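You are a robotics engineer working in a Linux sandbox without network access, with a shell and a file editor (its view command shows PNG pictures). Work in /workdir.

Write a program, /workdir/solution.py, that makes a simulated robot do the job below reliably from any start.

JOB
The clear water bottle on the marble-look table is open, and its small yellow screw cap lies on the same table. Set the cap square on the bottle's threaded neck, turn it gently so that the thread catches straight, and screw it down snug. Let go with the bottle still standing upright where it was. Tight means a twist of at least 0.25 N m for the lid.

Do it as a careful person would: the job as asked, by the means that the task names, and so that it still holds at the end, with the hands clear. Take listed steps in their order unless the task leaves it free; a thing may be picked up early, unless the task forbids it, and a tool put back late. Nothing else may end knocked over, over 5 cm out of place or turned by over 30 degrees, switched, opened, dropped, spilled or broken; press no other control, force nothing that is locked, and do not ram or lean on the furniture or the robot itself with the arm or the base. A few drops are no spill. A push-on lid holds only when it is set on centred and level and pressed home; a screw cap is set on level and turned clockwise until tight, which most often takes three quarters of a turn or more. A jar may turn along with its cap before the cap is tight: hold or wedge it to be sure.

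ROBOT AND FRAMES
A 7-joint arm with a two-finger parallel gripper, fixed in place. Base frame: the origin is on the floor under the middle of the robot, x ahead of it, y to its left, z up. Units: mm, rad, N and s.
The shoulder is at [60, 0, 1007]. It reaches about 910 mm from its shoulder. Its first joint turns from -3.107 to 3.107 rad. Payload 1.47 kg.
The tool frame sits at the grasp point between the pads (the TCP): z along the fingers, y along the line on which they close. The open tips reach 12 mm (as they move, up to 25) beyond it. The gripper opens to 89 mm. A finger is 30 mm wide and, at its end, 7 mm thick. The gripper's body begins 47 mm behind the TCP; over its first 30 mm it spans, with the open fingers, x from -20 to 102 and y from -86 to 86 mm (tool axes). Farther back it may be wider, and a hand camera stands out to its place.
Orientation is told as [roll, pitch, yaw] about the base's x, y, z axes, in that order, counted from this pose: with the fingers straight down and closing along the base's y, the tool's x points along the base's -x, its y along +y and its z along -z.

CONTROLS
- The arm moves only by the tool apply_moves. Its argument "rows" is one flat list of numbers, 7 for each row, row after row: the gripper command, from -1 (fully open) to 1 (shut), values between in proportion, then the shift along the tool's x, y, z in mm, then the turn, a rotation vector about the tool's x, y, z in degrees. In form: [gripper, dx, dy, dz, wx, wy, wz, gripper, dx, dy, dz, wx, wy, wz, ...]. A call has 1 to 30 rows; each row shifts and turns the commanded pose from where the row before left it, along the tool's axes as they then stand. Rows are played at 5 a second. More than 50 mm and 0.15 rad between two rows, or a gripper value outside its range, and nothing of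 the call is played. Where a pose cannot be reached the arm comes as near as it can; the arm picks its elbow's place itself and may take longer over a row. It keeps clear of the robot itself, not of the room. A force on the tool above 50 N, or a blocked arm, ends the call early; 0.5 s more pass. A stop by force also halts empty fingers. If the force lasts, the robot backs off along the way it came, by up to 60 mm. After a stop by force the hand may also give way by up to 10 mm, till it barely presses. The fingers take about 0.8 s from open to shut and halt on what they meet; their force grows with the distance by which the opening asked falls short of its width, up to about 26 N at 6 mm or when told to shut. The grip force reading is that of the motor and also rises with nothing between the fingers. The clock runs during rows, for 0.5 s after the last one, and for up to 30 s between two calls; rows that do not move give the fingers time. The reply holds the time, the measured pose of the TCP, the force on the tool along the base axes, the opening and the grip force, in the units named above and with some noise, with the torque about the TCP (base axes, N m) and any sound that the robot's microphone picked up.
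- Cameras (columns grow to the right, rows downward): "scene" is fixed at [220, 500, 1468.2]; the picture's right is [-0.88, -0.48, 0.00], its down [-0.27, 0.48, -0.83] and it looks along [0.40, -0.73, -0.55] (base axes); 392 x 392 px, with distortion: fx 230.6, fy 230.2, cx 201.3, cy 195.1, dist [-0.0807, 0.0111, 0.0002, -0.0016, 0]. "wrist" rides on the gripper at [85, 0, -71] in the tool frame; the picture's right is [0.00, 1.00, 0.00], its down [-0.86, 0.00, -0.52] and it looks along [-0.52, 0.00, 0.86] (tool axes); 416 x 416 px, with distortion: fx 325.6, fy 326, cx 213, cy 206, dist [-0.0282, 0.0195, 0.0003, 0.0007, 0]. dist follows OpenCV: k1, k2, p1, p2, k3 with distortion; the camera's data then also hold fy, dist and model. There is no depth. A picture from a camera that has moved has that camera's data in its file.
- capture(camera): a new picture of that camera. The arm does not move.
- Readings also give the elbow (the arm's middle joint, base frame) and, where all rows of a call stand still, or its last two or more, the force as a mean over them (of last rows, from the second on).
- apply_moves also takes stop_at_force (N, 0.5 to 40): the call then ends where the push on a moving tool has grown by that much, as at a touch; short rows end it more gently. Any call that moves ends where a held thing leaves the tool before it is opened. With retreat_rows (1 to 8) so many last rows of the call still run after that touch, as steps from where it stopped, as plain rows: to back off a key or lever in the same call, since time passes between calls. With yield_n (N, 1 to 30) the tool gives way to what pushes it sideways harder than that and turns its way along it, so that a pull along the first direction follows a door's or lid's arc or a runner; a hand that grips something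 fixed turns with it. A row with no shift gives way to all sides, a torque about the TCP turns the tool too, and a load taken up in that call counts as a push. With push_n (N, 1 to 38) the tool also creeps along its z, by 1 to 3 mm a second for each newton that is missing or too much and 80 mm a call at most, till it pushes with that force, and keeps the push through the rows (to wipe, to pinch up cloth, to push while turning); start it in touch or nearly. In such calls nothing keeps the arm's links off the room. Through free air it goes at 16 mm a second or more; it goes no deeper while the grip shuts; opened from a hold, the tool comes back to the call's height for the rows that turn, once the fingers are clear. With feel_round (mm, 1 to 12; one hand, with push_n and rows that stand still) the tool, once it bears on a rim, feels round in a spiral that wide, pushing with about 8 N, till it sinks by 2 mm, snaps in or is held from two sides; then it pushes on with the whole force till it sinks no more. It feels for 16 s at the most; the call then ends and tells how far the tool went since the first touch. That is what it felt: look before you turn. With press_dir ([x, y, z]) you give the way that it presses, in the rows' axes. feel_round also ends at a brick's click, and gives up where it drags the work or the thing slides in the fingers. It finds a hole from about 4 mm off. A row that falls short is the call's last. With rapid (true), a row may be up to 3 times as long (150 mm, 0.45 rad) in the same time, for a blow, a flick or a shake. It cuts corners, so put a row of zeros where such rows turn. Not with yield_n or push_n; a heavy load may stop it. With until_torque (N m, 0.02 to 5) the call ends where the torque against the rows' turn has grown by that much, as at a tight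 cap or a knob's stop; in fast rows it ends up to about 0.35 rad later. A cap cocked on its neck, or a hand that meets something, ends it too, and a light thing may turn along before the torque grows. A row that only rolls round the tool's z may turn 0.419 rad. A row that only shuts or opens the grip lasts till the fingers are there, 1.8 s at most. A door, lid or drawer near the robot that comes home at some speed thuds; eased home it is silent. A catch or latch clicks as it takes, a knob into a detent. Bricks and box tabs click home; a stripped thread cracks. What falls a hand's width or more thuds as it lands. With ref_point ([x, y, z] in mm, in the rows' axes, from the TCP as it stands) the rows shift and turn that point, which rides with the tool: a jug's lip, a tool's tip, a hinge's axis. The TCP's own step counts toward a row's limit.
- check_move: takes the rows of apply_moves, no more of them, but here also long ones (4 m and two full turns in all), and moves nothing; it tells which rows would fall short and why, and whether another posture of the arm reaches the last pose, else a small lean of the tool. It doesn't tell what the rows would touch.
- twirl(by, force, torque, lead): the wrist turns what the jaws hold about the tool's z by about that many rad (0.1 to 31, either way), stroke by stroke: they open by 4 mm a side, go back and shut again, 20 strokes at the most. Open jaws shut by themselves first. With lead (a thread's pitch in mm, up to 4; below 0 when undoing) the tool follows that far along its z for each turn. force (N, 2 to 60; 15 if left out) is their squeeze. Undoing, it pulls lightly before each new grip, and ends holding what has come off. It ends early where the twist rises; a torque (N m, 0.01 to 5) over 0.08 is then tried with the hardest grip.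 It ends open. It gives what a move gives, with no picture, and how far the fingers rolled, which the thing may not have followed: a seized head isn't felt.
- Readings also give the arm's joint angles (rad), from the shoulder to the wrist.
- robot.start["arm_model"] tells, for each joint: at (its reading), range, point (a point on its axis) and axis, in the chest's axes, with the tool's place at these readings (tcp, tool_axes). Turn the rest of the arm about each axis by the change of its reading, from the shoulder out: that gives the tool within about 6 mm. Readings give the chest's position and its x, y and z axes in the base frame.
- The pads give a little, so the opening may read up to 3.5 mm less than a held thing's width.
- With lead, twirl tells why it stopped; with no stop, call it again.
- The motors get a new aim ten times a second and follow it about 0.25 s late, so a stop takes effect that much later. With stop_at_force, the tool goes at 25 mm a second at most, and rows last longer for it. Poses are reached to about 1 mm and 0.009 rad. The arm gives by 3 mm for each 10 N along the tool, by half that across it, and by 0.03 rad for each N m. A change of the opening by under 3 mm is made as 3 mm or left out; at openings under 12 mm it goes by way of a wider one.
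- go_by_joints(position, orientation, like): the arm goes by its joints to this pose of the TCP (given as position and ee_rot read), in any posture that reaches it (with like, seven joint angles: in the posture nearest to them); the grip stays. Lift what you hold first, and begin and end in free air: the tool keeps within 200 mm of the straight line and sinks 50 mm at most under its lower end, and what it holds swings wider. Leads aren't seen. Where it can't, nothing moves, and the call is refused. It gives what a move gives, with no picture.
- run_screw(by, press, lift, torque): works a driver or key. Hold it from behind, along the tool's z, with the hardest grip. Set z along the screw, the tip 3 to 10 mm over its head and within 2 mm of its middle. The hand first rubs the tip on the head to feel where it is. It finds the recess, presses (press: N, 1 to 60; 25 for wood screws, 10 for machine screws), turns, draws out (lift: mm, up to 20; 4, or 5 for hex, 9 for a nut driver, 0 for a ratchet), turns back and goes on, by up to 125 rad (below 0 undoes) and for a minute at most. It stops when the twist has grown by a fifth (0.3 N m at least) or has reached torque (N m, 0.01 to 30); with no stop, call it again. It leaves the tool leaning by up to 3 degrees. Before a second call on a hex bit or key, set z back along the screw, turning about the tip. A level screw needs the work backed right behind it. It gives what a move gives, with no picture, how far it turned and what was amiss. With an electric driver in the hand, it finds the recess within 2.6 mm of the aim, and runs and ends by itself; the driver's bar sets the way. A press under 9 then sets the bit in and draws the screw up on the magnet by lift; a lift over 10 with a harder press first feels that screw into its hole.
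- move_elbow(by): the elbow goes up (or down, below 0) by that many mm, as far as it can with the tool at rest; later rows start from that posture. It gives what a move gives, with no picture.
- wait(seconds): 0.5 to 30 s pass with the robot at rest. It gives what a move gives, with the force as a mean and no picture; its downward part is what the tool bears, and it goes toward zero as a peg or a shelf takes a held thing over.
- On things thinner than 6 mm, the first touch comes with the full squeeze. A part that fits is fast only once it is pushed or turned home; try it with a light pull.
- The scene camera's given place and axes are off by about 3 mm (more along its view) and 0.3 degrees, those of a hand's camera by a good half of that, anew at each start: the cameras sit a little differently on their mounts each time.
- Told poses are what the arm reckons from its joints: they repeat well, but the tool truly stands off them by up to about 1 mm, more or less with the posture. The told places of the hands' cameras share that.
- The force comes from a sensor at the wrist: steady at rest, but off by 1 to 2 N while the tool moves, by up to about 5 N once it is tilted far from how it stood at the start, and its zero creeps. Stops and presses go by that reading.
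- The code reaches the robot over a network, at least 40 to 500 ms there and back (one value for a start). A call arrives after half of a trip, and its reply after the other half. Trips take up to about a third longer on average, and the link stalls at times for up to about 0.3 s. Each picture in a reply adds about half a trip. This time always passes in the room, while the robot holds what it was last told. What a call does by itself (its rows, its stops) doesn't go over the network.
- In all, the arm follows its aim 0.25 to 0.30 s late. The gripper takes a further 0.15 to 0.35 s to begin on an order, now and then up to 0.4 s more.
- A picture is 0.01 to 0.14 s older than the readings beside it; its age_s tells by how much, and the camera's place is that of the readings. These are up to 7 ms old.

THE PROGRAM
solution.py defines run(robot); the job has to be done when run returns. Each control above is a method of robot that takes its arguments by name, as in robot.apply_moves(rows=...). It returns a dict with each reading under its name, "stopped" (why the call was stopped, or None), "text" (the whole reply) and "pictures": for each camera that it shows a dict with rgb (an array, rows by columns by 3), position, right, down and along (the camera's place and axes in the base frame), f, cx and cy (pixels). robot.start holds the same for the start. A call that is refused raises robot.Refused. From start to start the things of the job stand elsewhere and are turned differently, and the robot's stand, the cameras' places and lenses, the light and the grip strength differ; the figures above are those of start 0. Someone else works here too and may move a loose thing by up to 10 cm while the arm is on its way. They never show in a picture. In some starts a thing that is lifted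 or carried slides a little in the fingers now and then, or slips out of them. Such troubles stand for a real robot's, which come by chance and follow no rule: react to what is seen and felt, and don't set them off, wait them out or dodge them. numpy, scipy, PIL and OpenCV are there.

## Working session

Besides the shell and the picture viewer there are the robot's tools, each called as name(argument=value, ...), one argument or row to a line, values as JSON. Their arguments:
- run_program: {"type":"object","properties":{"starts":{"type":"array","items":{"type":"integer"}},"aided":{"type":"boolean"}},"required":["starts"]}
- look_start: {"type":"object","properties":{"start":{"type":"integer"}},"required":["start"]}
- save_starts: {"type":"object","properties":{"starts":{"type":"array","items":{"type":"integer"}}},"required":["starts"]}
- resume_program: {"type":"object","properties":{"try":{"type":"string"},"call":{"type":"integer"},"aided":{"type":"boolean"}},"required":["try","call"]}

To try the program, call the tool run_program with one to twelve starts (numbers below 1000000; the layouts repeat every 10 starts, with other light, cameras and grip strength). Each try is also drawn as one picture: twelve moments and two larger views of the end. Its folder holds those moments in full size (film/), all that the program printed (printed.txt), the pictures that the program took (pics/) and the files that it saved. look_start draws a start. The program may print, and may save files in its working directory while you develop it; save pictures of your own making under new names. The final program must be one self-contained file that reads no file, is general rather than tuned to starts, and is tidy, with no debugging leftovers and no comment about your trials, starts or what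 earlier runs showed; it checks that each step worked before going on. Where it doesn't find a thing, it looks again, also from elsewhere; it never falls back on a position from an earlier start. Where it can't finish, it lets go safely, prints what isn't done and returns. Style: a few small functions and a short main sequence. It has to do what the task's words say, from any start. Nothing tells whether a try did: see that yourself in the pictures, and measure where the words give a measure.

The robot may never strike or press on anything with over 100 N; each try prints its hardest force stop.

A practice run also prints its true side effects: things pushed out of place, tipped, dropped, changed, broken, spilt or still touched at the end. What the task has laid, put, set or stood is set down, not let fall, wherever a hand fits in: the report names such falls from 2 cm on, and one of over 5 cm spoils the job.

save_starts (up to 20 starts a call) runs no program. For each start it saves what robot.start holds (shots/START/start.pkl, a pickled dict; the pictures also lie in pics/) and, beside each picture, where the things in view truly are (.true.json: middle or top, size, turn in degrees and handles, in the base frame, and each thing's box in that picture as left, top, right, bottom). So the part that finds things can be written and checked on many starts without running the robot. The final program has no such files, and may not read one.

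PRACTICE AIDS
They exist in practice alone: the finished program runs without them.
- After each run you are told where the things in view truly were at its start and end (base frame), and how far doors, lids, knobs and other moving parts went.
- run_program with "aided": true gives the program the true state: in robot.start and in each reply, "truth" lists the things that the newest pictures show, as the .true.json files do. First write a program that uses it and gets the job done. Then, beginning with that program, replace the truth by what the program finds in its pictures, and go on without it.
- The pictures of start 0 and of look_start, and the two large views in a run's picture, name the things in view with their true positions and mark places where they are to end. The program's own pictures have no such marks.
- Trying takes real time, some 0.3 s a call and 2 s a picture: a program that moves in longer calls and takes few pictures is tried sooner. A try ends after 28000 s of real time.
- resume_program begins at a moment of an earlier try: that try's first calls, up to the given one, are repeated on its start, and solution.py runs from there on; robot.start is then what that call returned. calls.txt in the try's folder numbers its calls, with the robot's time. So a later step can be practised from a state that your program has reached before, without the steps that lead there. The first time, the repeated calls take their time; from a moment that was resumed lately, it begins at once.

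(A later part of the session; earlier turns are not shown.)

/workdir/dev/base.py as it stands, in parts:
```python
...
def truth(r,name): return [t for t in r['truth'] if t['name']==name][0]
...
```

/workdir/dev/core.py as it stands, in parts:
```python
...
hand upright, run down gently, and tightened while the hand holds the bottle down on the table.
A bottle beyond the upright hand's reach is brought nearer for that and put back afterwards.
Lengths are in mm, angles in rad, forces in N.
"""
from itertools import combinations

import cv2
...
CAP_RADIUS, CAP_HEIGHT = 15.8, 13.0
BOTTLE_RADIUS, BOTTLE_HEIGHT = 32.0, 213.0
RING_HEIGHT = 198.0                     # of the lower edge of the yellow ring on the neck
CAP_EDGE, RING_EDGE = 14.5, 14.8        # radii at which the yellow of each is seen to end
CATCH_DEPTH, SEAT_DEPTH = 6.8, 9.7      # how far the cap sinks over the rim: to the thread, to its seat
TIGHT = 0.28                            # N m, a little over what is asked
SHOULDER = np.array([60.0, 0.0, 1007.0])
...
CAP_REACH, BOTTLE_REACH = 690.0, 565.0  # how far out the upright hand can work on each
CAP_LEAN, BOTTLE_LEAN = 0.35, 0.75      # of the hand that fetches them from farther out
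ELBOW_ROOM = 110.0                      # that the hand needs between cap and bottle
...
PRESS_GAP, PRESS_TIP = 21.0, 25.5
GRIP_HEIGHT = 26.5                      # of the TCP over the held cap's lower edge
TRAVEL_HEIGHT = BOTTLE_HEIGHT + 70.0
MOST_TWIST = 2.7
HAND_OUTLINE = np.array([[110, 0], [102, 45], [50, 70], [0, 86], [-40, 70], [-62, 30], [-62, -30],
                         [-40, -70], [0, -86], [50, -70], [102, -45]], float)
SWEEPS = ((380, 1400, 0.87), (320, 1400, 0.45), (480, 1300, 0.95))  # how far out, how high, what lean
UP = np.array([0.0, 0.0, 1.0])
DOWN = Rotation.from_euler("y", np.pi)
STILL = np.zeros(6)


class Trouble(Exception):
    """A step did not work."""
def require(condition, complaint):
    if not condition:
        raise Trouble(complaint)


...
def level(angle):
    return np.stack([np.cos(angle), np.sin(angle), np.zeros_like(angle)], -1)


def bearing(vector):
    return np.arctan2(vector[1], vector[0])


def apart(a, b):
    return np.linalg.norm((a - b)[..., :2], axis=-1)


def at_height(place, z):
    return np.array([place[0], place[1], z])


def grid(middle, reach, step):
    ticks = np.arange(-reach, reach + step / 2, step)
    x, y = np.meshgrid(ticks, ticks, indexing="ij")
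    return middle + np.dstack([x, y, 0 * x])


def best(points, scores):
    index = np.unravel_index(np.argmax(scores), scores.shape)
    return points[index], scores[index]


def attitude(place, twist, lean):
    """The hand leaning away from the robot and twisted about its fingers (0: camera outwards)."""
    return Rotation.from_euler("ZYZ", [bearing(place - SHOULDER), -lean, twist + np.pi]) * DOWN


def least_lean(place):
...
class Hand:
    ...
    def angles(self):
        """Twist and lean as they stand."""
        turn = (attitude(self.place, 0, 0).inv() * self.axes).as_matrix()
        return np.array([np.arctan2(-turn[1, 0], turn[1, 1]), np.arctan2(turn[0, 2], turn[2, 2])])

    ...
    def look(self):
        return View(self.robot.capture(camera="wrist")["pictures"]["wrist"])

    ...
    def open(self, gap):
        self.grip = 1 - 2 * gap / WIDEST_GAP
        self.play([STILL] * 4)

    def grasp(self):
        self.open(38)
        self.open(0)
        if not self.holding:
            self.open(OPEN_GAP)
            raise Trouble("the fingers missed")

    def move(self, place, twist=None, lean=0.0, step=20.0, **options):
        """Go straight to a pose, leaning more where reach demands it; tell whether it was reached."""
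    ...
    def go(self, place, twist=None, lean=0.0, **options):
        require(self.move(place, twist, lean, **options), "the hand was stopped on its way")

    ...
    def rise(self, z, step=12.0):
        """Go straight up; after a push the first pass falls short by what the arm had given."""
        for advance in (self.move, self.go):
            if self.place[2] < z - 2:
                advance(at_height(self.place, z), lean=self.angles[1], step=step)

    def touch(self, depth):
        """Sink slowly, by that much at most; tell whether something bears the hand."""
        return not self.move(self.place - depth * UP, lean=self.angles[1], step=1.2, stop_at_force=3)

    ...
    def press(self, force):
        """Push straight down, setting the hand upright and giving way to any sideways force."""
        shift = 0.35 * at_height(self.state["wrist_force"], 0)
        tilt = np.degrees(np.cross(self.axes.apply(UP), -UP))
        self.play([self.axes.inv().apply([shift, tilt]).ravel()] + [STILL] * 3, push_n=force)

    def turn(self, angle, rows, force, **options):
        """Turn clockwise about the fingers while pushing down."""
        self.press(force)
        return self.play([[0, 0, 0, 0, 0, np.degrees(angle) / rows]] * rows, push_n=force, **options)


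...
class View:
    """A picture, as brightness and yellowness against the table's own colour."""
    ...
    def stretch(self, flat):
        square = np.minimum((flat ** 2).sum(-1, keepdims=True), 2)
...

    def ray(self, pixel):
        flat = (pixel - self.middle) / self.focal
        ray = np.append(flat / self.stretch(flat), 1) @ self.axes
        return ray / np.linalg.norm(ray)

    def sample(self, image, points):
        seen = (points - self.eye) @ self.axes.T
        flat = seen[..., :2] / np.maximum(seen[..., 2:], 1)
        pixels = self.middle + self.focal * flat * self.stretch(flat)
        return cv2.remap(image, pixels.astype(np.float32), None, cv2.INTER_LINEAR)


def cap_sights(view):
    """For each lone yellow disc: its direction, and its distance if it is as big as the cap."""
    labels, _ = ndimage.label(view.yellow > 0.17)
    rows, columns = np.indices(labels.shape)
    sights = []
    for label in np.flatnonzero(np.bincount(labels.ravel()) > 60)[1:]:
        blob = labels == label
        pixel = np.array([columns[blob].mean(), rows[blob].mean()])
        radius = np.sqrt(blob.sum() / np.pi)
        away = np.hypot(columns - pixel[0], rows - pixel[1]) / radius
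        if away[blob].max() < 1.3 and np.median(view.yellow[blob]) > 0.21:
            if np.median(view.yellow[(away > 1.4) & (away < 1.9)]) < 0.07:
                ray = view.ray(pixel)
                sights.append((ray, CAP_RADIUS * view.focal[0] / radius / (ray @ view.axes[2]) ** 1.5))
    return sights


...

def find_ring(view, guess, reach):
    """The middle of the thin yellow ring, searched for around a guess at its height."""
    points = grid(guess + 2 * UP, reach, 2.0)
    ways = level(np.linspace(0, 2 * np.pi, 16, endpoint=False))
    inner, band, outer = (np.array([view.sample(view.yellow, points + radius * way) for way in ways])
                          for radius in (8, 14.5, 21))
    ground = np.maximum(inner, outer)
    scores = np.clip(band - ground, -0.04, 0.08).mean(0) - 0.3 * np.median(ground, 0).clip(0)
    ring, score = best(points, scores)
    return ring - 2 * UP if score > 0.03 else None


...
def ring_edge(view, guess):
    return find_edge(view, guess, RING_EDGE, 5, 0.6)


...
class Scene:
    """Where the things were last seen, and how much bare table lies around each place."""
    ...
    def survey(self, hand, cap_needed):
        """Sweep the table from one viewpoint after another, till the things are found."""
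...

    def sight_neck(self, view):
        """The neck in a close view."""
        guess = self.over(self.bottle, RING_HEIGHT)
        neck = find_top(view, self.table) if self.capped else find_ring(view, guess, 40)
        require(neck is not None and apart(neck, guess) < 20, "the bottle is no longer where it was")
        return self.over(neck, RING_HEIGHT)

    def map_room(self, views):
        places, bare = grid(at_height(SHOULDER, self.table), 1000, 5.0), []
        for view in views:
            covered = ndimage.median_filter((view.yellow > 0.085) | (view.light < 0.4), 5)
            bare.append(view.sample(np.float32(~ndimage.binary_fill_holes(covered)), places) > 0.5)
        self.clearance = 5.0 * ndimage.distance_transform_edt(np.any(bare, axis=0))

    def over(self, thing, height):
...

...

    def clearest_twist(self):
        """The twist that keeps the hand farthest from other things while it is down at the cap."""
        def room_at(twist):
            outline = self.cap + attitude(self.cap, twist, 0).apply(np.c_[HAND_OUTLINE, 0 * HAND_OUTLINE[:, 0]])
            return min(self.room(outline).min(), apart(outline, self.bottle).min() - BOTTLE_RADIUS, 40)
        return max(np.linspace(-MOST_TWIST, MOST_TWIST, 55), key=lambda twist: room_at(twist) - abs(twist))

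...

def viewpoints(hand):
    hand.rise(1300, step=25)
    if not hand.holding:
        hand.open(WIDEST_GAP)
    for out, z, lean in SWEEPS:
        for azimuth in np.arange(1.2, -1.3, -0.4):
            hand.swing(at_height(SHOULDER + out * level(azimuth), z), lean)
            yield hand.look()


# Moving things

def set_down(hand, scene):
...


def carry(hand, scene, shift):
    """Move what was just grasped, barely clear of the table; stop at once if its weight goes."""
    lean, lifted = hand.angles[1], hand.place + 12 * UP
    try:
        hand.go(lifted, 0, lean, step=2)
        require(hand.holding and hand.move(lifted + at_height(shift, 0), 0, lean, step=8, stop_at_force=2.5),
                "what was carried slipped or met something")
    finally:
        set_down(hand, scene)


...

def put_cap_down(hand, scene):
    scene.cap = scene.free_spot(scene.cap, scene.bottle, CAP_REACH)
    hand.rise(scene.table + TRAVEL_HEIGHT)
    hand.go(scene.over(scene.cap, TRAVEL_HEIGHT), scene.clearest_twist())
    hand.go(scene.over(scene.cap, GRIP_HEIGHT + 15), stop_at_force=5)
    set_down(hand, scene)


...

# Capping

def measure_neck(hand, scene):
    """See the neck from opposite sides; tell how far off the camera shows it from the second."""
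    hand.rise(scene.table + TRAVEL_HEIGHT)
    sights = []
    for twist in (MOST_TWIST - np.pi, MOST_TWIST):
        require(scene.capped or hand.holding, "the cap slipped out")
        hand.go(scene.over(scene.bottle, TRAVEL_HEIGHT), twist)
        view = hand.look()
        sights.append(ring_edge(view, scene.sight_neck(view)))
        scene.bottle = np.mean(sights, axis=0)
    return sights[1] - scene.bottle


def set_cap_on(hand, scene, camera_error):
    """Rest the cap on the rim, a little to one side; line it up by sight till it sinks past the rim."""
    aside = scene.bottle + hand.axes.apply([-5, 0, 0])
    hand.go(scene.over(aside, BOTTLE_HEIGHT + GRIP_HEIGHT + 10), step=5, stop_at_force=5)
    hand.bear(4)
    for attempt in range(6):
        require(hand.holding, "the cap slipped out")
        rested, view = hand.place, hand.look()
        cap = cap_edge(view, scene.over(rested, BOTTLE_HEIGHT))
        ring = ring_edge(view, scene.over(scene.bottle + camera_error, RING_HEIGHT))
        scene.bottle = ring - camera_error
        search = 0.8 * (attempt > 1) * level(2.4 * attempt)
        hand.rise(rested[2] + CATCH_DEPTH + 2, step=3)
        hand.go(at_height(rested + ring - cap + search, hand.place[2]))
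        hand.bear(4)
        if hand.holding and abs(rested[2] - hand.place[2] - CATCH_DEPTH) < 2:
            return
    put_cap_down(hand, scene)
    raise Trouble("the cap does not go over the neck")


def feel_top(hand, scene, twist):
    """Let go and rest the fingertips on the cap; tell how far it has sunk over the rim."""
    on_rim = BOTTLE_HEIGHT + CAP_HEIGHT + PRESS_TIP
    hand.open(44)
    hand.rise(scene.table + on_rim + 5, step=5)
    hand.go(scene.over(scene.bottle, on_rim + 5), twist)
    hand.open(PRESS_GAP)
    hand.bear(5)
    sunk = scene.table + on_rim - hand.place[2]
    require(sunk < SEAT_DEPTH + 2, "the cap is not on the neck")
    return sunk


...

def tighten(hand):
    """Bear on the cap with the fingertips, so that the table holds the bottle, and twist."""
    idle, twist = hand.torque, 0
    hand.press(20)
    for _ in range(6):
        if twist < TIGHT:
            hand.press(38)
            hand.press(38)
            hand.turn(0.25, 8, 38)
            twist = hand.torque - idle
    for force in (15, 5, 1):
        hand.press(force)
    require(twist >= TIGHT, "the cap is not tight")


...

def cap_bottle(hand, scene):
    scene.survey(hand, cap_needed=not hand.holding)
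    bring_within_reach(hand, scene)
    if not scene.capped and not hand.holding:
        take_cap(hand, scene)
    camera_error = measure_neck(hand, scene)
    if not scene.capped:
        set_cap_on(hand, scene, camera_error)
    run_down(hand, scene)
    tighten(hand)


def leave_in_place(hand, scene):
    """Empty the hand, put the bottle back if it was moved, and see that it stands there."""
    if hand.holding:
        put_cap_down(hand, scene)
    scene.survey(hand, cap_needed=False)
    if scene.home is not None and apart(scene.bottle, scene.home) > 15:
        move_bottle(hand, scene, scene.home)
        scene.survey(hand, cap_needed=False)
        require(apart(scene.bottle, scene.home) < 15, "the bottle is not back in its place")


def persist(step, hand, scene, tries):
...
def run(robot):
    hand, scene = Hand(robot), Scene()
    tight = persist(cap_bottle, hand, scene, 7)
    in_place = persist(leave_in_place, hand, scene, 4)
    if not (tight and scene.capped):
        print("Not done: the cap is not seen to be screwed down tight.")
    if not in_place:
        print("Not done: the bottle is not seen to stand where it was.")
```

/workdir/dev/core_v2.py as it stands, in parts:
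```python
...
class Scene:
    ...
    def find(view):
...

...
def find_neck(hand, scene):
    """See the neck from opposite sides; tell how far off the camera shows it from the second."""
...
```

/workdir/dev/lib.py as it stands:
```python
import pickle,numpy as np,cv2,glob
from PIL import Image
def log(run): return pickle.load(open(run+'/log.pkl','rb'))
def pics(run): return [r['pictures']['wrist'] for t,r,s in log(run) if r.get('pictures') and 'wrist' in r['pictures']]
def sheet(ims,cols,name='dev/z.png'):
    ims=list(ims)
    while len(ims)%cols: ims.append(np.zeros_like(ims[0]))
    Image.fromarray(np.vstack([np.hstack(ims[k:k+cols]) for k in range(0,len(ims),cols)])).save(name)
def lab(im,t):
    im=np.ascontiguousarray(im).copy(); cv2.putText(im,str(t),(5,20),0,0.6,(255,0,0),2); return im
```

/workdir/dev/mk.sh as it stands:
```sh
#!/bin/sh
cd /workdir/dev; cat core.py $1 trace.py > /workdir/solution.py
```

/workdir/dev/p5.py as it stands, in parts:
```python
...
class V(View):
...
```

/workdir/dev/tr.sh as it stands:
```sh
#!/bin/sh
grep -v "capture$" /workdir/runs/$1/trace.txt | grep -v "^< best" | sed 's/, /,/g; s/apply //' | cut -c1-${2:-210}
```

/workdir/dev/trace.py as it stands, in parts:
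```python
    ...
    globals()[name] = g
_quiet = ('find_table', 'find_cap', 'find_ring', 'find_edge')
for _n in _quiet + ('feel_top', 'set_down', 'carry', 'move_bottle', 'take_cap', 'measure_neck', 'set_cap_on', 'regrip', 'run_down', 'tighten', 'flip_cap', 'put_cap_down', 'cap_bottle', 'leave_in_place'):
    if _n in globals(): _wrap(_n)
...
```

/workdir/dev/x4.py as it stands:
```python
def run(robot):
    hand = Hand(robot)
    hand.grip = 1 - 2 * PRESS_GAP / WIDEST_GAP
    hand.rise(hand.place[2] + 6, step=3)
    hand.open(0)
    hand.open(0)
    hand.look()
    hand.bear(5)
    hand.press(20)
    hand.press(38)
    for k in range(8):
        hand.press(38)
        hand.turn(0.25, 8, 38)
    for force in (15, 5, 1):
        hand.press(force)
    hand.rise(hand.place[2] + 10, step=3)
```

```bash
cd /workdir/dev; cp core.py core_v4.py; python - <<'EOF'
s=open('core.py').read()
def rep(a,b):
    global s
    assert s.count(a)==1,(s.count(a),a)
    s=s.replace(a,b)
def between(a,b,new):
    global s
    i=s.index(a); j=s.index(b,i)
    s=s[:i]+new+s[j:]

rep('''A bottle beyond the upright hand's reach is brought nearer for that and put back afterwards.
''','''A bottle beyond the upright hand's reach is brought nearer for that and put back afterwards.
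A cap that has slipped out is looked for again and, if need be, turned the right way up.
''')
rep('from itertools import combinations\n','from collections import namedtuple\nfrom itertools import combinations\n')
between('CAP_LEAN, BOTTLE_LEAN =','GRIP_HEIGHT =','''BOTTLE_LEAN = 0.75                      # of the hand that fetches the bottle from farther out
ELBOW_ROOM, LEAN_ROOM = 125.0, 170.0    # from the bottle, for the upright and the leaning hand at the cap
OPEN_GAP, WIDEST_GAP = 55.0, 89.0
OPEN_TIPS = np.array([15.0, 34.0, 22.0])  # the outer corner of the fingers at the open gap
SHUT_TIP = 24.8                         # how far the shut fingers reach past the TCP
''')
rep('''STILL = np.zeros(6)
''','''STILL = np.zeros(6)

Patch = namedtuple("Patch", "ray distance roundness lengthwise")
''')
rep('''def bearing(vector):''','''def circle(count):
    return level(np.linspace(0, 2 * np.pi, count, endpoint=False))


def unit(vectors):
    return vectors / np.linalg.norm(vectors, axis=-1, keepdims=True)


def bearing(vector):''')
between('    def ray(self, pixel):','    def sample(','''    def rays(self, pixels):
        flat = (pixels - self.middle) / self.focal
        return unit(self.axes[2] + flat / self.stretch(flat) @ self.axes[:2])

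''')
between('def cap_sights(view):','def find_ring(','''def yellow_patches(view, least_roundness):
    """Lone, solid yellow patches, the roundest first, each as far away as if it were the cap."""
    labels, _ = ndimage.label(ndimage.binary_fill_holes(ndimage.binary_closing(view.yellow > 0.17)))
    patches = []
    for label in np.flatnonzero(np.bincount(labels.ravel()) > 50)[1:]:
        rays = view.rays(np.argwhere(labels == label)[:, ::-1])
        spreads, ways = np.linalg.eigh(np.cov(rays.T))
        short, long = 2 * np.sqrt(spreads[1:])
        area = ((rays @ view.axes[2]) ** 3).sum() / view.focal.prod()
        around = rays.mean(0) + 1.6 * long * circle(32)[None, :, :2] @ ways[:, 1:].T
        lone = np.median(view.sample(view.yellow, view.eye + 100 * around)) < 0.07
        solid = area > 0.93 * np.pi * short * long and np.median(view.yellow[labels == label]) > 0.2
        if lone and solid and short > least_roundness * long:
            patches.append(Patch(unit(rays.mean(0)), (CAP_RADIUS + 0.7) / long, short / long, ways[:, 2]))
    return sorted(patches, key=lambda patch: -patch.roundness)


def find_table(views):
    """The table's height, from where two lines of sight to the loose cap cross."""
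    for one, other in combinations(views, 2):
        for patch, match in product(yellow_patches(one, 0.7), yellow_patches(other, 0.7)):
            length, other_length = np.linalg.lstsq(np.c_[patch.ray, -match.ray], other.eye - one.eye, rcond=None)[0]
            middle = one.eye + length * patch.ray
            miss = np.linalg.norm(other.eye + other_length * match.ray - middle)
            if miss < 6 and 0.8 * length < patch.distance < 1.3 * length:
                return middle[2] - CAP_HEIGHT / 2
    return None


def find_cap(view, z, least_roundness=0.35):
    """The middle of the cap's lower edge, if it is seen at that height."""
    for patch in yellow_patches(view, least_roundness):
        length = (z + CAP_HEIGHT / 2 - view.eye[2]) / patch.ray[2]
        if 0.8 * length < patch.distance < 1.3 * length:
            return at_height(view.eye + length * patch.ray, z)
    return None


def find_top(view, table):
    """The cap where it sits on the bottle."""
    return find_cap(view, table + BOTTLE_HEIGHT - SEAT_DEPTH, 0.6)


def cap_facing(view, cap):
    """Which way the cap's top faces, seen from above; for a cap on its side, its axis either way."""
    patch = max(yellow_patches(view, 0), key=lambda patch: patch.ray @ (cap - view.eye))
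    if patch.roundness < 0.82:
        return unit(np.cross(patch.lengthwise, UP))
    inside, rim = (np.median(view.sample(view.light, cap + CAP_HEIGHT * UP + radius * circle(24)[None]))
                   for radius in (9.5, CAP_EDGE))
    return -UP if inside < 0.77 * rim else UP


''')
rep('from itertools import combinations\n','from itertools import combinations, product\n')
rep('''    ways = level(np.linspace(0, 2 * np.pi, 16, endpoint=False))
    inner, band, outer = (np.array([view.sample(view.yellow, points + radius * way) for way in ways])
''','''    inner, band, outer = (np.array([view.sample(view.yellow, points + radius * way) for way in circle(16)])
''')
between('    def sight_neck(self, view):','    def map_room(','''    def find_neck(self, view):
        if self.capped:
            return find_top(view, self.table)
        return find_ring(view, self.over(self.bottle, RING_HEIGHT), 40)

''')
rep('''        self.clearance = 5.0 * ndimage.distance_transform_edt(np.any(bare, axis=0))
''','''        under_cap = apart(places, self.bottle if self.cap is None else self.cap) < 35
        self.clearance = 5.0 * ndimage.distance_transform_edt(np.any(bare, axis=0) | under_cap)
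''')
between('    def clearest_twist(self):','def viewpoints(','''    def clearest_twist(self, facing):
        """Of the twists that close the fingers across the cap's axis, the one that leaves the hand most room."""
        def merit(twist):
            axes = attitude(self.cap, twist, least_lean(self.over(self.cap, 40)))
            outline = self.cap + axes.apply(np.c_[HAND_OUTLINE, 0 * HAND_OUTLINE[:, 0]])
            room = min(self.room(outline).min(), apart(outline, self.bottle).min() - BOTTLE_RADIUS, 40)
            return abs(axes.apply([0, 1, 0]) @ facing) < 0.06, room - abs(twist)
        return max(np.linspace(-MOST_TWIST, MOST_TWIST, 55), key=merit)

    def free_spot(self, thing, other, reach, berth):
        """A near place within reach to which a thing can be moved over bare table, well clear of the other."""
        spots = grid(thing, 500, 10.0).reshape(-1, 3)
        spots = spots[np.abs(apart(spots, SHOULDER) - reach + 80) < 50]
        paths, arms = (np.linspace([end] * len(spots), spots, 40) for end in (thing, SHOULDER))
        beside = np.minimum(self.room(paths) - BOTTLE_RADIUS, apart(paths, other) - min(berth, apart(thing, other)))
        margin = np.min([np.where(apart(paths, thing) > 60, beside, 100).min(0),
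                         self.room(spots) - 50, apart(arms, other).min(0) - berth], axis=0)
        require(margin.max() > 0, "there is no free place within reach")
        return best(spots, np.minimum(margin, 25) - 0.05 * apart(spots, thing))[0]

    def cap_spot(self):
        return self.free_spot(self.cap, self.bottle, CAP_REACH, LEAN_ROOM)

    def bottle_spot(self):
        return self.free_spot(self.bottle, self.cap, BOTTLE_REACH, ELBOW_ROOM + 10)


''')
rep('''# Moving things
''','''def sight(hand, find, expected):
    """Find a thing below the hand; where glare hides it, look again from either side."""
    middle, lean = hand.place, hand.angles[1]
    aside = hand.axes.apply([0, 0.35 * (middle[2] + 70 - expected[2]), 0])
    for side in (0, 1, -1):
        if side:
            hand.go(middle + side * aside, lean=lean)
        view = hand.look()
        place = find(view)
        if place is not None and apart(place, expected) < 30:
            return view, at_height(place, expected[2])
    raise Trouble("a thing is no longer where it was")


# Moving things
''')
between('def carry(hand, scene, shift):','# Capping','''def carry(hand, scene, shift, tip=False):
    """Move what was just grasped, barely clear of the table, and perhaps tip it towards the robot."""
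    lean, lifted = hand.angles[1], hand.place + 12 * UP
    try:
        hand.go(lifted, lean=lean, step=2)
        require(hand.holding and hand.move(lifted + at_height(shift, 0), lean=lean, step=8, stop_at_force=2.5),
                "what was carried slipped or met something")
        if tip:
            hand.go(hand.place, 0, 0.0, stop_at_force=8)
            hand.go(hand.place, 0, 1.0, stop_at_force=8)
    finally:
        set_down(hand, scene)


def move_bottle(hand, scene, spot):
    def hold(neck, lift):
        return scene.over(neck, RING_HEIGHT + lift) - attitude(neck, 0, BOTTLE_LEAN).apply(OPEN_TIPS * UP)

    hand.go(hold(scene.bottle, 120), 0, BOTTLE_LEAN)
    hand.open(70)
    hand.go(hold(scene.bottle, 60), 0, BOTTLE_LEAN, stop_at_force=6)
    _, neck = sight(hand, scene.find_neck, scene.over(scene.bottle, RING_HEIGHT))
    for lift in (55, 0):
        hand.go(hold(neck, lift), 0, BOTTLE_LEAN, step=3, stop_at_force=5)
    hand.grasp()
    scene.home = neck if scene.home is None else scene.home
    carry(hand, scene, hold(spot, 0) - hold(neck, 0))
    scene.bottle = spot


def grasp_cap(hand, scene, facing, twist, lean=0.0):
    """Home in on the cap, feel for the table beside it, and grasp it."""
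    lean = max(lean, least_lean(scene.over(scene.cap, 40)))
    tips = np.abs(attitude(scene.cap, twist, lean).inv().apply(UP)) @ OPEN_TIPS
    raised = 0 if facing[2] else CAP_RADIUS - CAP_HEIGHT / 2
    hand.go(scene.over(scene.cap, TRAVEL_HEIGHT), twist, lean)
    hand.open(OPEN_GAP)
    for height in (120, 60):
        hand.go(scene.over(scene.cap, height), lean=lean, stop_at_force=6)
        cap = find_cap(hand.look(), scene.table + raised)
        if cap is not None:
            require(apart(cap, scene.cap) < 20, "the cap is no longer where it was")
            scene.cap = cap
    hand.go(scene.over(scene.cap, tips + 14), lean=lean, step=5, stop_at_force=5)
    require(hand.touch(33), "the table was not felt")
    scene.table, scene.table_felt = hand.place[2] - tips, True
    for _ in range(2):
        hand.go(scene.over(scene.cap, tips + 4.5), lean=lean, step=3)
    hand.grasp()


def take_cap(hand, scene):
    """Take the cap by its sides, top up; first turn it over and bring it nearer, as far as need be."""
    for _ in range(6):
        hand.go(scene.over(scene.cap, TRAVEL_HEIGHT), 0)
        view, scene.cap = sight(hand, lambda view: find_cap(view, scene.table), scene.over(scene.cap, 0))
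        facing = cap_facing(view, scene.cap)
        if facing[2] > 0 and apart(scene.cap, SHOULDER) < CAP_REACH:
            grasp_cap(hand, scene, facing, scene.clearest_twist(facing))
            return
        spot = scene.cap_spot()
        stand_up = facing[2] < 0 and apart(spot, scene.cap) < 30
        grasp_cap(hand, scene, facing, *(SCOOP if stand_up else [scene.clearest_twist(facing)]))
        carry(hand, scene, spot - scene.cap, tip=stand_up or facing[2] == 0)
        scene.cap = spot
    raise Trouble("the cap does not come to lie the right way up")


def put_cap_down(hand, scene):
    scene.cap = scene.cap_spot()
    hand.go(scene.over(scene.cap, TRAVEL_HEIGHT), scene.clearest_twist(UP))
    hand.go(scene.over(scene.cap, GRIP_HEIGHT + 15), stop_at_force=5)
    set_down(hand, scene)


''')
rep('MOST_TWIST = 2.7\n','MOST_TWIST = 2.7\nSCOOP = (2.95, 0.5)                     # twist and lean from which tipping stands a flat cap on its side\n')
rep('''        view = hand.look()
        sights.append(ring_edge(view, scene.sight_neck(view)))
''','''        sights.append(ring_edge(*sight(hand, scene.find_neck, scene.over(scene.bottle, RING_HEIGHT))))
''')
rep('''    put_cap_down(hand, scene)
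    raise Trouble("the cap does not go over the neck")''','''    raise Trouble("the cap does not go over the neck")''')
rep('CAP_HEIGHT + PRESS_TIP','CAP_HEIGHT + SHUT_TIP')
rep('hand.open(PRESS_GAP)','hand.open(0)')
between('def tighten(hand):','    for force in (15, 5, 1):','''def tighten(hand):
    """Bear on the cap with the fingertips, so that the table holds the bottle, and twist."""
    idle, twist = hand.torque, 0
    for force in (20, 38):
        hand.press(force)
    for _ in range(10):
        if twist < TIGHT:
            hand.turn(0.15, 5, 38)
            twist = hand.torque - idle
''')
between('def cap_bottle(hand, scene):','    camera_error = measure_neck','''def take_stock(hand, scene, cap_needed):
    """See where the things are, and empty the hand."""
    scene.survey(hand, cap_needed and not hand.holding)
    if hand.holding:
        put_cap_down(hand, scene)


def cap_bottle(hand, scene):
    take_stock(hand, scene, cap_needed=True)
    crowded = not scene.capped and apart(scene.cap, scene.bottle) < ELBOW_ROOM
    if crowded or apart(scene.bottle, SHOULDER) > BOTTLE_REACH:
        move_bottle(hand, scene, scene.bottle_spot())
    if not scene.capped:
        take_cap(hand, scene)
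''')
rep('''    """Empty the hand, put the bottle back if it was moved, and see that it stands there."""
    if hand.holding:
        put_cap_down(hand, scene)
    scene.survey(hand, cap_needed=False)
''','''    """Put the bottle back if it was moved, and see that it stands there."""
    take_stock(hand, scene, cap_needed=False)
''')
rep('persist(cap_bottle, hand, scene, 7)','persist(cap_bottle, hand, scene, 12)')
rep('persist(leave_in_place, hand, scene, 4)','persist(leave_in_place, hand, scene, 6)')
open('core.py','w').write(s)
t=open('trace.py').read()
t=t.replace("'find_edge')","'find_edge', 'cap_facing')").replace("'flip_cap'","'grasp_cap'")
open('trace.py','w').write(t)
EOF
python -c "import core"; python -m pyflakes core.py 2>/dev/null; wc -l core.py; awk 'length>120' core.py
```

```text
655 core.py
```

```bash
cd /workdir/dev; python - <<'EOF'
s=open('core.py').read()
a='''    for _ in range(2):
        hand.go(scene.over(scene.cap, tips + 4.5), lean=lean, step=3)
'''
assert a in s
s=s.replace(a,'''    hand.rise(hand.place[2] + 5, step=3)
''')
open('core.py','w').write(s)
EOF
cat > v7.py <<'EOF'
from lib import *
import core
from core import *
import os,sys,time
from multiprocessing import Pool
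def job(d):
    if not os.path.exists(d+'/log.pkl'): return ''
    l=log(d); out=[]
    surveys=[]; cur=[]; truth={}
    for i,(tag,r,s) in enumerate(l):
        for t in r.get('truth') or []: truth[t['name']]=t
        if tag=='capture' and l[i-1][0]=='go_by_joints': cur.append(r['pictures']['wrist'])
        elif tag=='apply_moves' and cur: surveys.append((cur,dict(truth))); cur=[]
    if cur: surveys.append((cur,dict(truth)))
    for k,(ps,tr) in enumerate(surveys[:4]):
        used=[0]
        def vp(hand):
            for p in ps:
                used[0]+=1; yield View(p)
        core.viewpoints=vp
        sc=Scene()
        if k: sc.table,sc.table_felt=880.3,True
        try:
            sc.survey(None,True)
            e=lambda p,n: '%.0f'%apart(p,np.array(tr[n]['centre'])) if n in tr else '?'
            out.append('[%d/%d tab %.1f cap %s bot %s %s]'%(used[0],len(ps),sc.table-880,e(sc.cap,'lid'),e(sc.bottle,'water bottle'),'C' if sc.capped else '') )
        except Trouble as t: out.append('[FAIL %d tab %s lid %s]'%(len(ps),sc.table,tr.get('lid',{}).get('centre')))
    return d[8:]+' '+' '.join(out)
if __name__=='__main__':
    ds=sorted(sum([glob.glob('../runs/'+p+'_*') for p in sys.argv[1:]],[]))
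    for o in Pool(4).imap(job,ds): print(o)
EOF
nproc; time python v7.py 018 028 029 033 035
```

```text
2
018_start0 
018_start1 
018_start17 
018_start19 
018_start2 
018_start3 
018_start4 
018_start5 
018_start6 
018_start7 
018_start8 
018_start9 
028_start0 [3/3 tab -0.1 cap 2 bot 1 ] [FAIL 3 tab 880.3 lid [471.0, 225.0, 1090.0]]
028_start1 [3/3 tab 2.6 cap 0 bot 1 ] [3/3 tab 0.3 cap 2 bot 2 C] [3/3 tab 0.3 cap 2 bot 2 C]
028_start2 [FAIL 3 tab 877.0562252631075 lid [601.0, 177.0, 886.0]] [4/4 tab 0.3 cap 3 bot 3 C]
028_start3 [3/3 tab 6.1 cap 2 bot 2 ] [3/3 tab 0.3 cap 1 bot 1 C]
028_start4 [3/3 tab 3.3 cap 3 bot 2 ] [3/3 tab 0.3 cap 4 bot 2 ] [3/3 tab 0.3 cap 1 bot 1 C]
028_start5 [3/3 tab -2.0 cap 1 bot 1 ] [3/3 tab 0.3 cap 2 bot 2 C] [3/3 tab 0.3 cap 4 bot 4 C]
028_start6 [3/3 tab 3.2 cap 5 bot 3 ] [3/3 tab 0.3 cap 4 bot 4 C]
028_start7 [3/3 tab 3.5 cap 3 bot 3 ] [3/3 tab 0.3 cap 3 bot 3 C] [3/3 tab 0.3 cap 4 bot 4 C]
028_start8 [3/3 tab 5.7 cap 2 bot 3 ] [FAIL 3 tab 880.3 lid [475.0, 332.0, 1090.0]] [3/3 tab 0.3 cap 2 bot 2 C]
028_start9 [3/3 tab 0.3 cap 3 bot 3 ] [FAIL 3 tab 880.3 lid [337.0, 221.0, 1090.0]]
029_start20 [3/3 tab 3.5 cap 2 bot 3 ] [FAIL 3 tab 880.3 lid [471.0, 230.0, 1090.0]]
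029_start21 [3/3 tab 9.3 cap 6 bot 10 ] [3/3 tab 0.3 cap 4 bot 3 ] [3/3 tab 0.3 cap 4 bot 4 C] [3/3 tab 0.3 cap 6 bot 6 C]
029_start22 [3/3 tab 2.7 cap 1 bot 1 ] [4/4 tab 0.3 cap 3 bot 3 C]
029_start23 [3/3 tab 5.5 cap 1 bot 1 ] [3/3 tab 0.3 cap 1 bot 1 C]
029_start24 [3/3 tab 2.2 cap 4 bot 3 ] [3/3 tab 0.3 cap 3 bot 3 C]
029_start25 [3/3 tab -4.3 cap 2 bot 3 ] [3/3 tab 0.3 cap 3 bot 1 ] [3/3 tab 0.3 cap 1 bot 1 C] [3/3 tab 0.3 cap 4 bot 4 C]
029_start26 [3/3 tab -2.0 cap 3 bot 4 ] [3/3 tab 0.3 cap 4 bot 4 C]
029_start27 [3/3 tab -4.5 cap 4 bot 5 ] [3/3 tab 0.3 cap 1 bot 1 C] [3/3 tab 0.3 cap 2 bot 2 C]
029_start28 [3/3 tab 3.4 cap 4 bot 3 ] [FAIL 3 tab 880.3 lid [478.0, 335.0, 1090.0]] [3/3 tab 0.3 cap 3 bot 3 C]

029_start30 [3/3 tab -2.1 cap 3 bot 2 ] [FAIL 3 tab 880.3 lid [469.0, 227.0, 1090.0]]
029_start31 [3/3 tab -4.4 cap 3 bot 4 ] [3/3 tab 0.3 cap 3 bot 2 ] [3/3 tab 0.3 cap 1 bot 1 C] [3/3 tab 0.3 cap 3 bot 3 C]
033_start25 [3/3 tab -0.2 cap 3 bot 2 ] [3/3 tab 0.3 cap 3 bot 1 ] [3/3 tab 0.3 cap 1 bot 1 C] [3/3 tab 0.3 cap 4 bot 4 C]
033_start29 [3/3 tab -4.7 cap 5 bot 3 ] [3/3 tab 0.3 cap 2 bot 2 C]
033_start31 [3/3 tab -0.3 cap 3 bot 2 ] [3/3 tab 0.3 cap 3 bot 3 ] [3/3 tab 0.3 cap 3 bot 2 ] [FAIL 2 tab 880.3 lid [563.0, 174.0, 1143.0]]
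033_start32 [3/3 tab 1.7 cap 2 bot 2 ] [3/3 tab 0.3 cap 1 bot 1 C]
033_start33 [3/3 tab 13.3 cap 6 bot 6 ] [3/3 tab 0.3 cap 3 bot 3 C]
033_start34 [3/3 tab 3.8 cap 4 bot 3 ] [3/3 tab 0.3 cap 1 bot 1 C]
033_start35 [3/3 tab -0.3 cap 3 bot 3 ] [3/3 tab 0.3 cap 4 bot 4 C] [3/3 tab 0.3 cap 6 bot 6 C]
033_start36 [3/3 tab 1.4 cap 4 bot 2 ] [3/3 tab 0.3 cap 1 bot 1 C]
033_start37 [3/3 tab 1.4 cap 0 bot 2 ] [3/3 tab 0.3 cap 1 bot 1 C] [3/3 tab 0.3 cap 2 bot 2 C]
033_start38 [3/3 tab 5.5 cap 2 bot 4 ] [9/9 tab 0.3 cap 2 bot 2 C] [3/3 tab 0.3 cap 3 bot 3 C]
033_start39 [3/3 tab -0.0 cap 4 bot 3 ] [3/3 tab 0.3 cap 3 bot 3 C]
033_start4 [3/3 tab -0.5 cap 5 bot 3 ] [3/3 tab 0.3 cap 4 bot 3 ] [3/3 tab 0.3 cap 1 bot 1 C]
035_start40 [3/3 tab -0.9 cap 3 bot 2 ] [3/3 tab 0.3 cap 1 bot 1 C]
035_start41 [3/3 tab -1.6 cap 2 bot 1 ] [3/3 tab 0.3 cap 2 bot 2 C] [3/3 tab 0.3 cap 4 bot 4 C]
035_start42 [8/8 tab 2.9 cap 4 bot 2 ] [3/3 tab 0.3 cap 2 bot 2 C]
035_start43 [3/3 tab 3.0 cap 2 bot 2 ] [3/3 tab 0.3 cap 1 bot 1 C] [3/3 tab 0.3 cap 2 bot 2 C]
035_start44 [3/3 tab -1.1 cap 0 bot 1 ] [3/3 tab 0.3 cap 2 bot 2 C]
035_start45 [3/3 tab 4.6 cap 2 bot 3 ] [3/3 tab 0.3 cap 6 bot 0 ] [3/3 tab 0.3 cap 5 bot 1 ] [3/3 tab 0.3 cap 6 bot 0 ]
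035_start46 [3/3 tab 0.1 cap 2 bot 3 ] [3/3 tab 0.3 cap 6 bot 6 C]
035_start47 [3/3 tab -1.1 cap 3 bot 1 ] [3/3 tab 0.3 cap 3 bot 1 ] [3/3 tab 0.3 cap 3 bot 0 ] [3/3 tab 0.3 cap 4 bot 3 ]
035_start48 [3/3 tab -0.3 cap 5 bot 5 ] [3/3 tab 0.3 cap 4 bot 4 C] [3/3 tab 0.3 cap 4 bot 4 C]
035_start49 [3/3 tab 1.5 cap 1 bot 0 ] [3/3 tab 0.3 cap 1 bot 1 C]
035_start50 [3/3 tab 14.8 cap 8 bot 7 ] [3/3 tab 0.3 cap 5 bot 5 C]
035_start51 [FAIL 2 tab 882.6152496788276 lid [672.0, 177.0, 886.0]] [3/3 tab 0.3 cap 3 bot 3 C] [3/3 tab 0.3 cap 2 bot 2 C]
real	1m30.449s
user	2m54.589s
sys	0m3.753s
```

```bash
cd /workdir/dev; cat > v8.py <<'EOF'
from lib import *
from core import *
import p5
np.set_printoptions(precision=2,suppress=True,linewidth=200)
def surveys(d):
    l=log(d); S=[]; cur=[]; truth={}
    for i,(tag,r,s) in enumerate(l):
        for t in r.get('truth') or []: truth[t['name']]=t
        if tag=='capture' and l[i-1][0]=='go_by_joints': cur.append(r['pictures']['wrist'])
        elif tag=='apply_moves' and cur: S.append((cur,dict(truth))); cur=[]
    if cur: S.append((cur,dict(truth)))
    return S
if __name__=='__main__':
  ims=[]
  for d,k in [('028_start0',1),('028_start8',1),('028_start9',1),('029_start20',1),('029_start28',1),('029_start30',1),('028_start2',0),('033_start38',1),('035_start42',0)]:
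    ps,tr=surveys('../runs/'+d)[k]; c=np.array(tr['lid']['centre']); print(d,c)
    for p in ps[:3]:
        v=p5.V(p); q=(c-v.eye)@v.axes.T; u=(v.middle+v.focal*q[:2]/q[2]).astype(int); h=int(v.focal[0]*35/q[2])
        inf=None
        for ray,dist,rnd,sol,y,g,way in p5.patches(v):
            L=(c[2]-v.eye[2])/ray[2]
            if np.linalg.norm(v.eye+L*ray-c)<15: inf=np.array([dist/L,rnd,sol,y,g])
        print('   ',u,inf)
        u=np.clip(u,-30,446)
        crop=lambda a: cv2.resize(np.pad(a,((100,100),(100,100),(0,0)))[u[1]+100-h:u[1]+100+h,u[0]+100-h:u[0]+100+h],(130,130),interpolation=cv2.INTER_NEAREST)
        y=v.yellow; m=np.dstack([(y>0.12)*120+(y>0.17)*135,(y>0.145)*120+(y>0.21)*135,0*y]).astype(np.uint8)
        ims.append(np.vstack([lab(crop(p['rgb']),d[2:3]+'_'+d[9:]),crop(m)]))
  sheet(ims,9,'z.png')
EOF
python v8.py; cd ..; dev/tr.sh 035_start51 160 | head -12
```

```text
028_start0 [ 471.  225. 1090.]
    [461 334] None
    [319 260] [1.04 0.91 0.98 0.26 0.  ]
    [176 246] [ 1.13  0.34  0.77  0.21 -0.  ]
028_start8 [ 475.  332. 1090.]
    [417 251] [1.12 0.55 0.91 0.26 0.  ]
    [260 203] [1.03 0.88 0.99 0.27 0.  ]
    [107 214] None
028_start9 [ 337.  221. 1090.]
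    [368 383] [0.98 0.82 0.96 0.26 0.  ]
    [250 342] None
    [132 351] None
029_start20 [ 471.  230. 1090.]
    [459 330] None
    [316 257] [1.01 0.88 0.98 0.27 0.  ]
    [173 246] [ 1.01  0.54  0.79  0.24 -0.01]
029_start28 [ 478.  335. 1090.]
    [417 249] [1.21 0.48 0.9  0.26 0.  ]
    [261 201] [1.03 0.9  0.99 0.26 0.  ]
    [105 212] None
029_start30 [ 469.  227. 1090.]
    [460 332] None
    [318 261] [1.03 0.91 0.98 0.26 0.  ]
    [174 248] None
028_start2 [601. 177. 886.]
    [456 328] None
    [350 249] [1.13 0.95 0.98 0.26 0.02]
    [237 220] [1.18 0.96 0.99 0.25 0.01]
033_start38 [ 474.  332. 1090.]
    [416 252] [1.12 0.57 0.91 0.25 0.  ]
    [261 204] [ 1.02  0.9   0.99  0.26 -0.  ]
    [105 216] None
035_start42 [601. 177. 886.]
    [459 327] None
    [349 249] [1.1  0.94 0.98 0.27 0.02]
    [237 217] [1.14 0.98 0.99 0.26 0.02]
> cap_bottle (.,.)
  1 4  t 1.4 [318.9,32.0,1324.4] [0.0,0.0,0.002] j7 -2.683 F [0.0,0.0,-0.2] T [-0.01,0.0,0.0] w 88.8 0.1 
        truth [('water',[662.0,392.0,986.0],-17.0,0)]
2 go_by_joints REFUSED it found no way there; nothing moved
  3 30  t 8.1 [244.0,231.0,1370.7] [0.496,0.206,-1.04] j7 -1.194 F [0.4,0.2,-0.6] T [0.02,-0.03,0.01] w 88.8 0.1 
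  4 19  t 12.5 [197.8,354.9,1399.5] [0.004,0.869,-1.939] j7 -0.278 F [-0.1,0.8,-1.3] T [0.06,-0.1,-0.05] w 88.8 0.1 
< find_table ((.)) = None
  6 go_by 0  t 14.0 [325.3,272.1,1399.9] [-0.001,0.873,-2.344] j7 -0.01 F [0.4,0.6,-0.7] T [0.01,-0.08,-0.02] w 88.8 0.0 
< find_table ((.,.)) = None
  8 go_by 0  t 15.6 [410.3,147.5,1399.6] [-0.004,0.871,-2.74] j7 -0.01 F [0.8,0.9,-0.9] T [-0.05,-0.12,-0.07] w 88.8 0.0 
< find_table ((.,.,.)) = 882.73
< find_cap (.,1086.03) = None
```

View /workdir/dev/z.png

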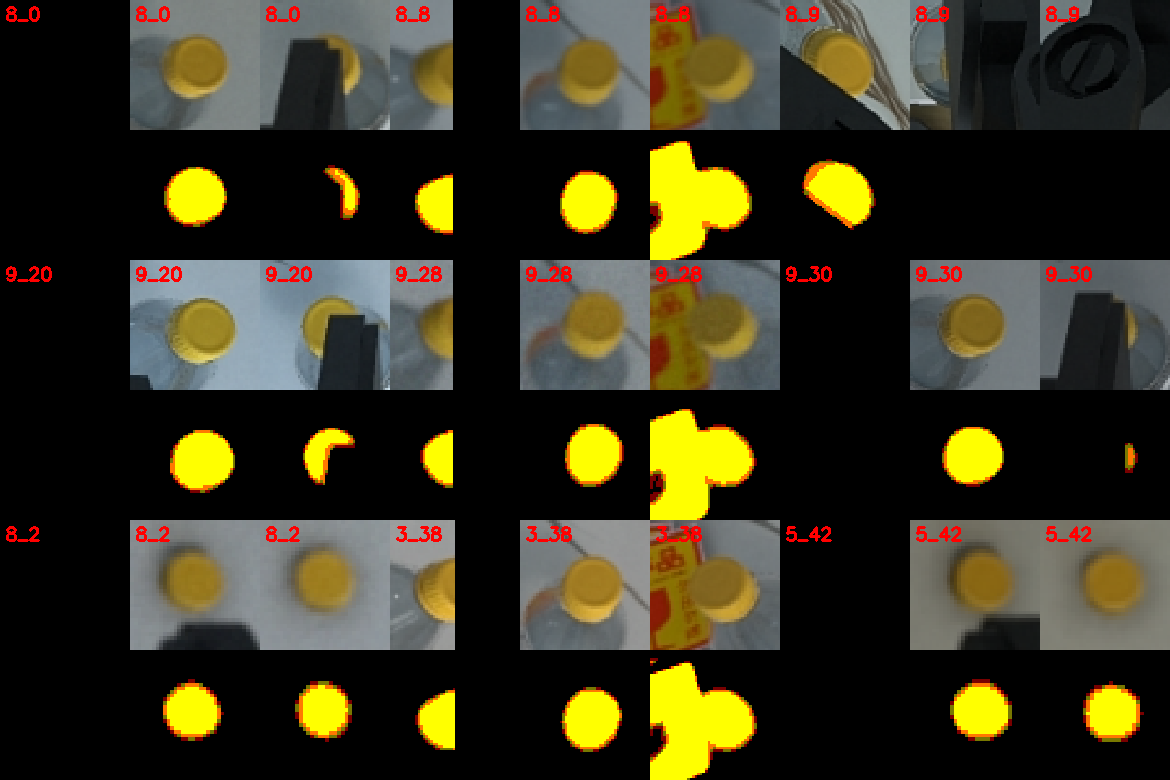

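```bash
cd /workdir; dev/mk.sh
```

```text
(no output)
```

resume_program(
  try="035_start47",
  call=75,
  aided=true,
)

```text
start 47: the program ran to its end; ended at 729 s after 229 calls; force stops 0; side effects: water was pushed out of place; picture: runs/037_start47/film.png
truly, at the start (base frame, mm): water bottle middle [559.0, 482.0, 986.0], turned -80.0 degrees; lid middle [601.0, 177.0, 886.0], turned -45.0 degrees
truly, at the end (base frame, mm): water bottle middle [443.0, 369.0, 986.0], turned -87.0 degrees
Trouble: a thing is no longer where it was
Trouble: a thing is no longer where it was
Trouble: the hand was stopped on its way
Trouble: the hand was stopped on its way
Trouble: the hand was stopped on its way
Trouble: the hand was stopped on its way
Trouble: the hand was stopped on its way
Trouble: the hand was stopped on its way
Trouble: the hand was stopped on its way
Trouble: the hand was stopped on its way
Trouble: the hand was stopped on its way
Trouble: the hand was stopped on its way
Not done: the cap is not seen to be screwed down tight.
```

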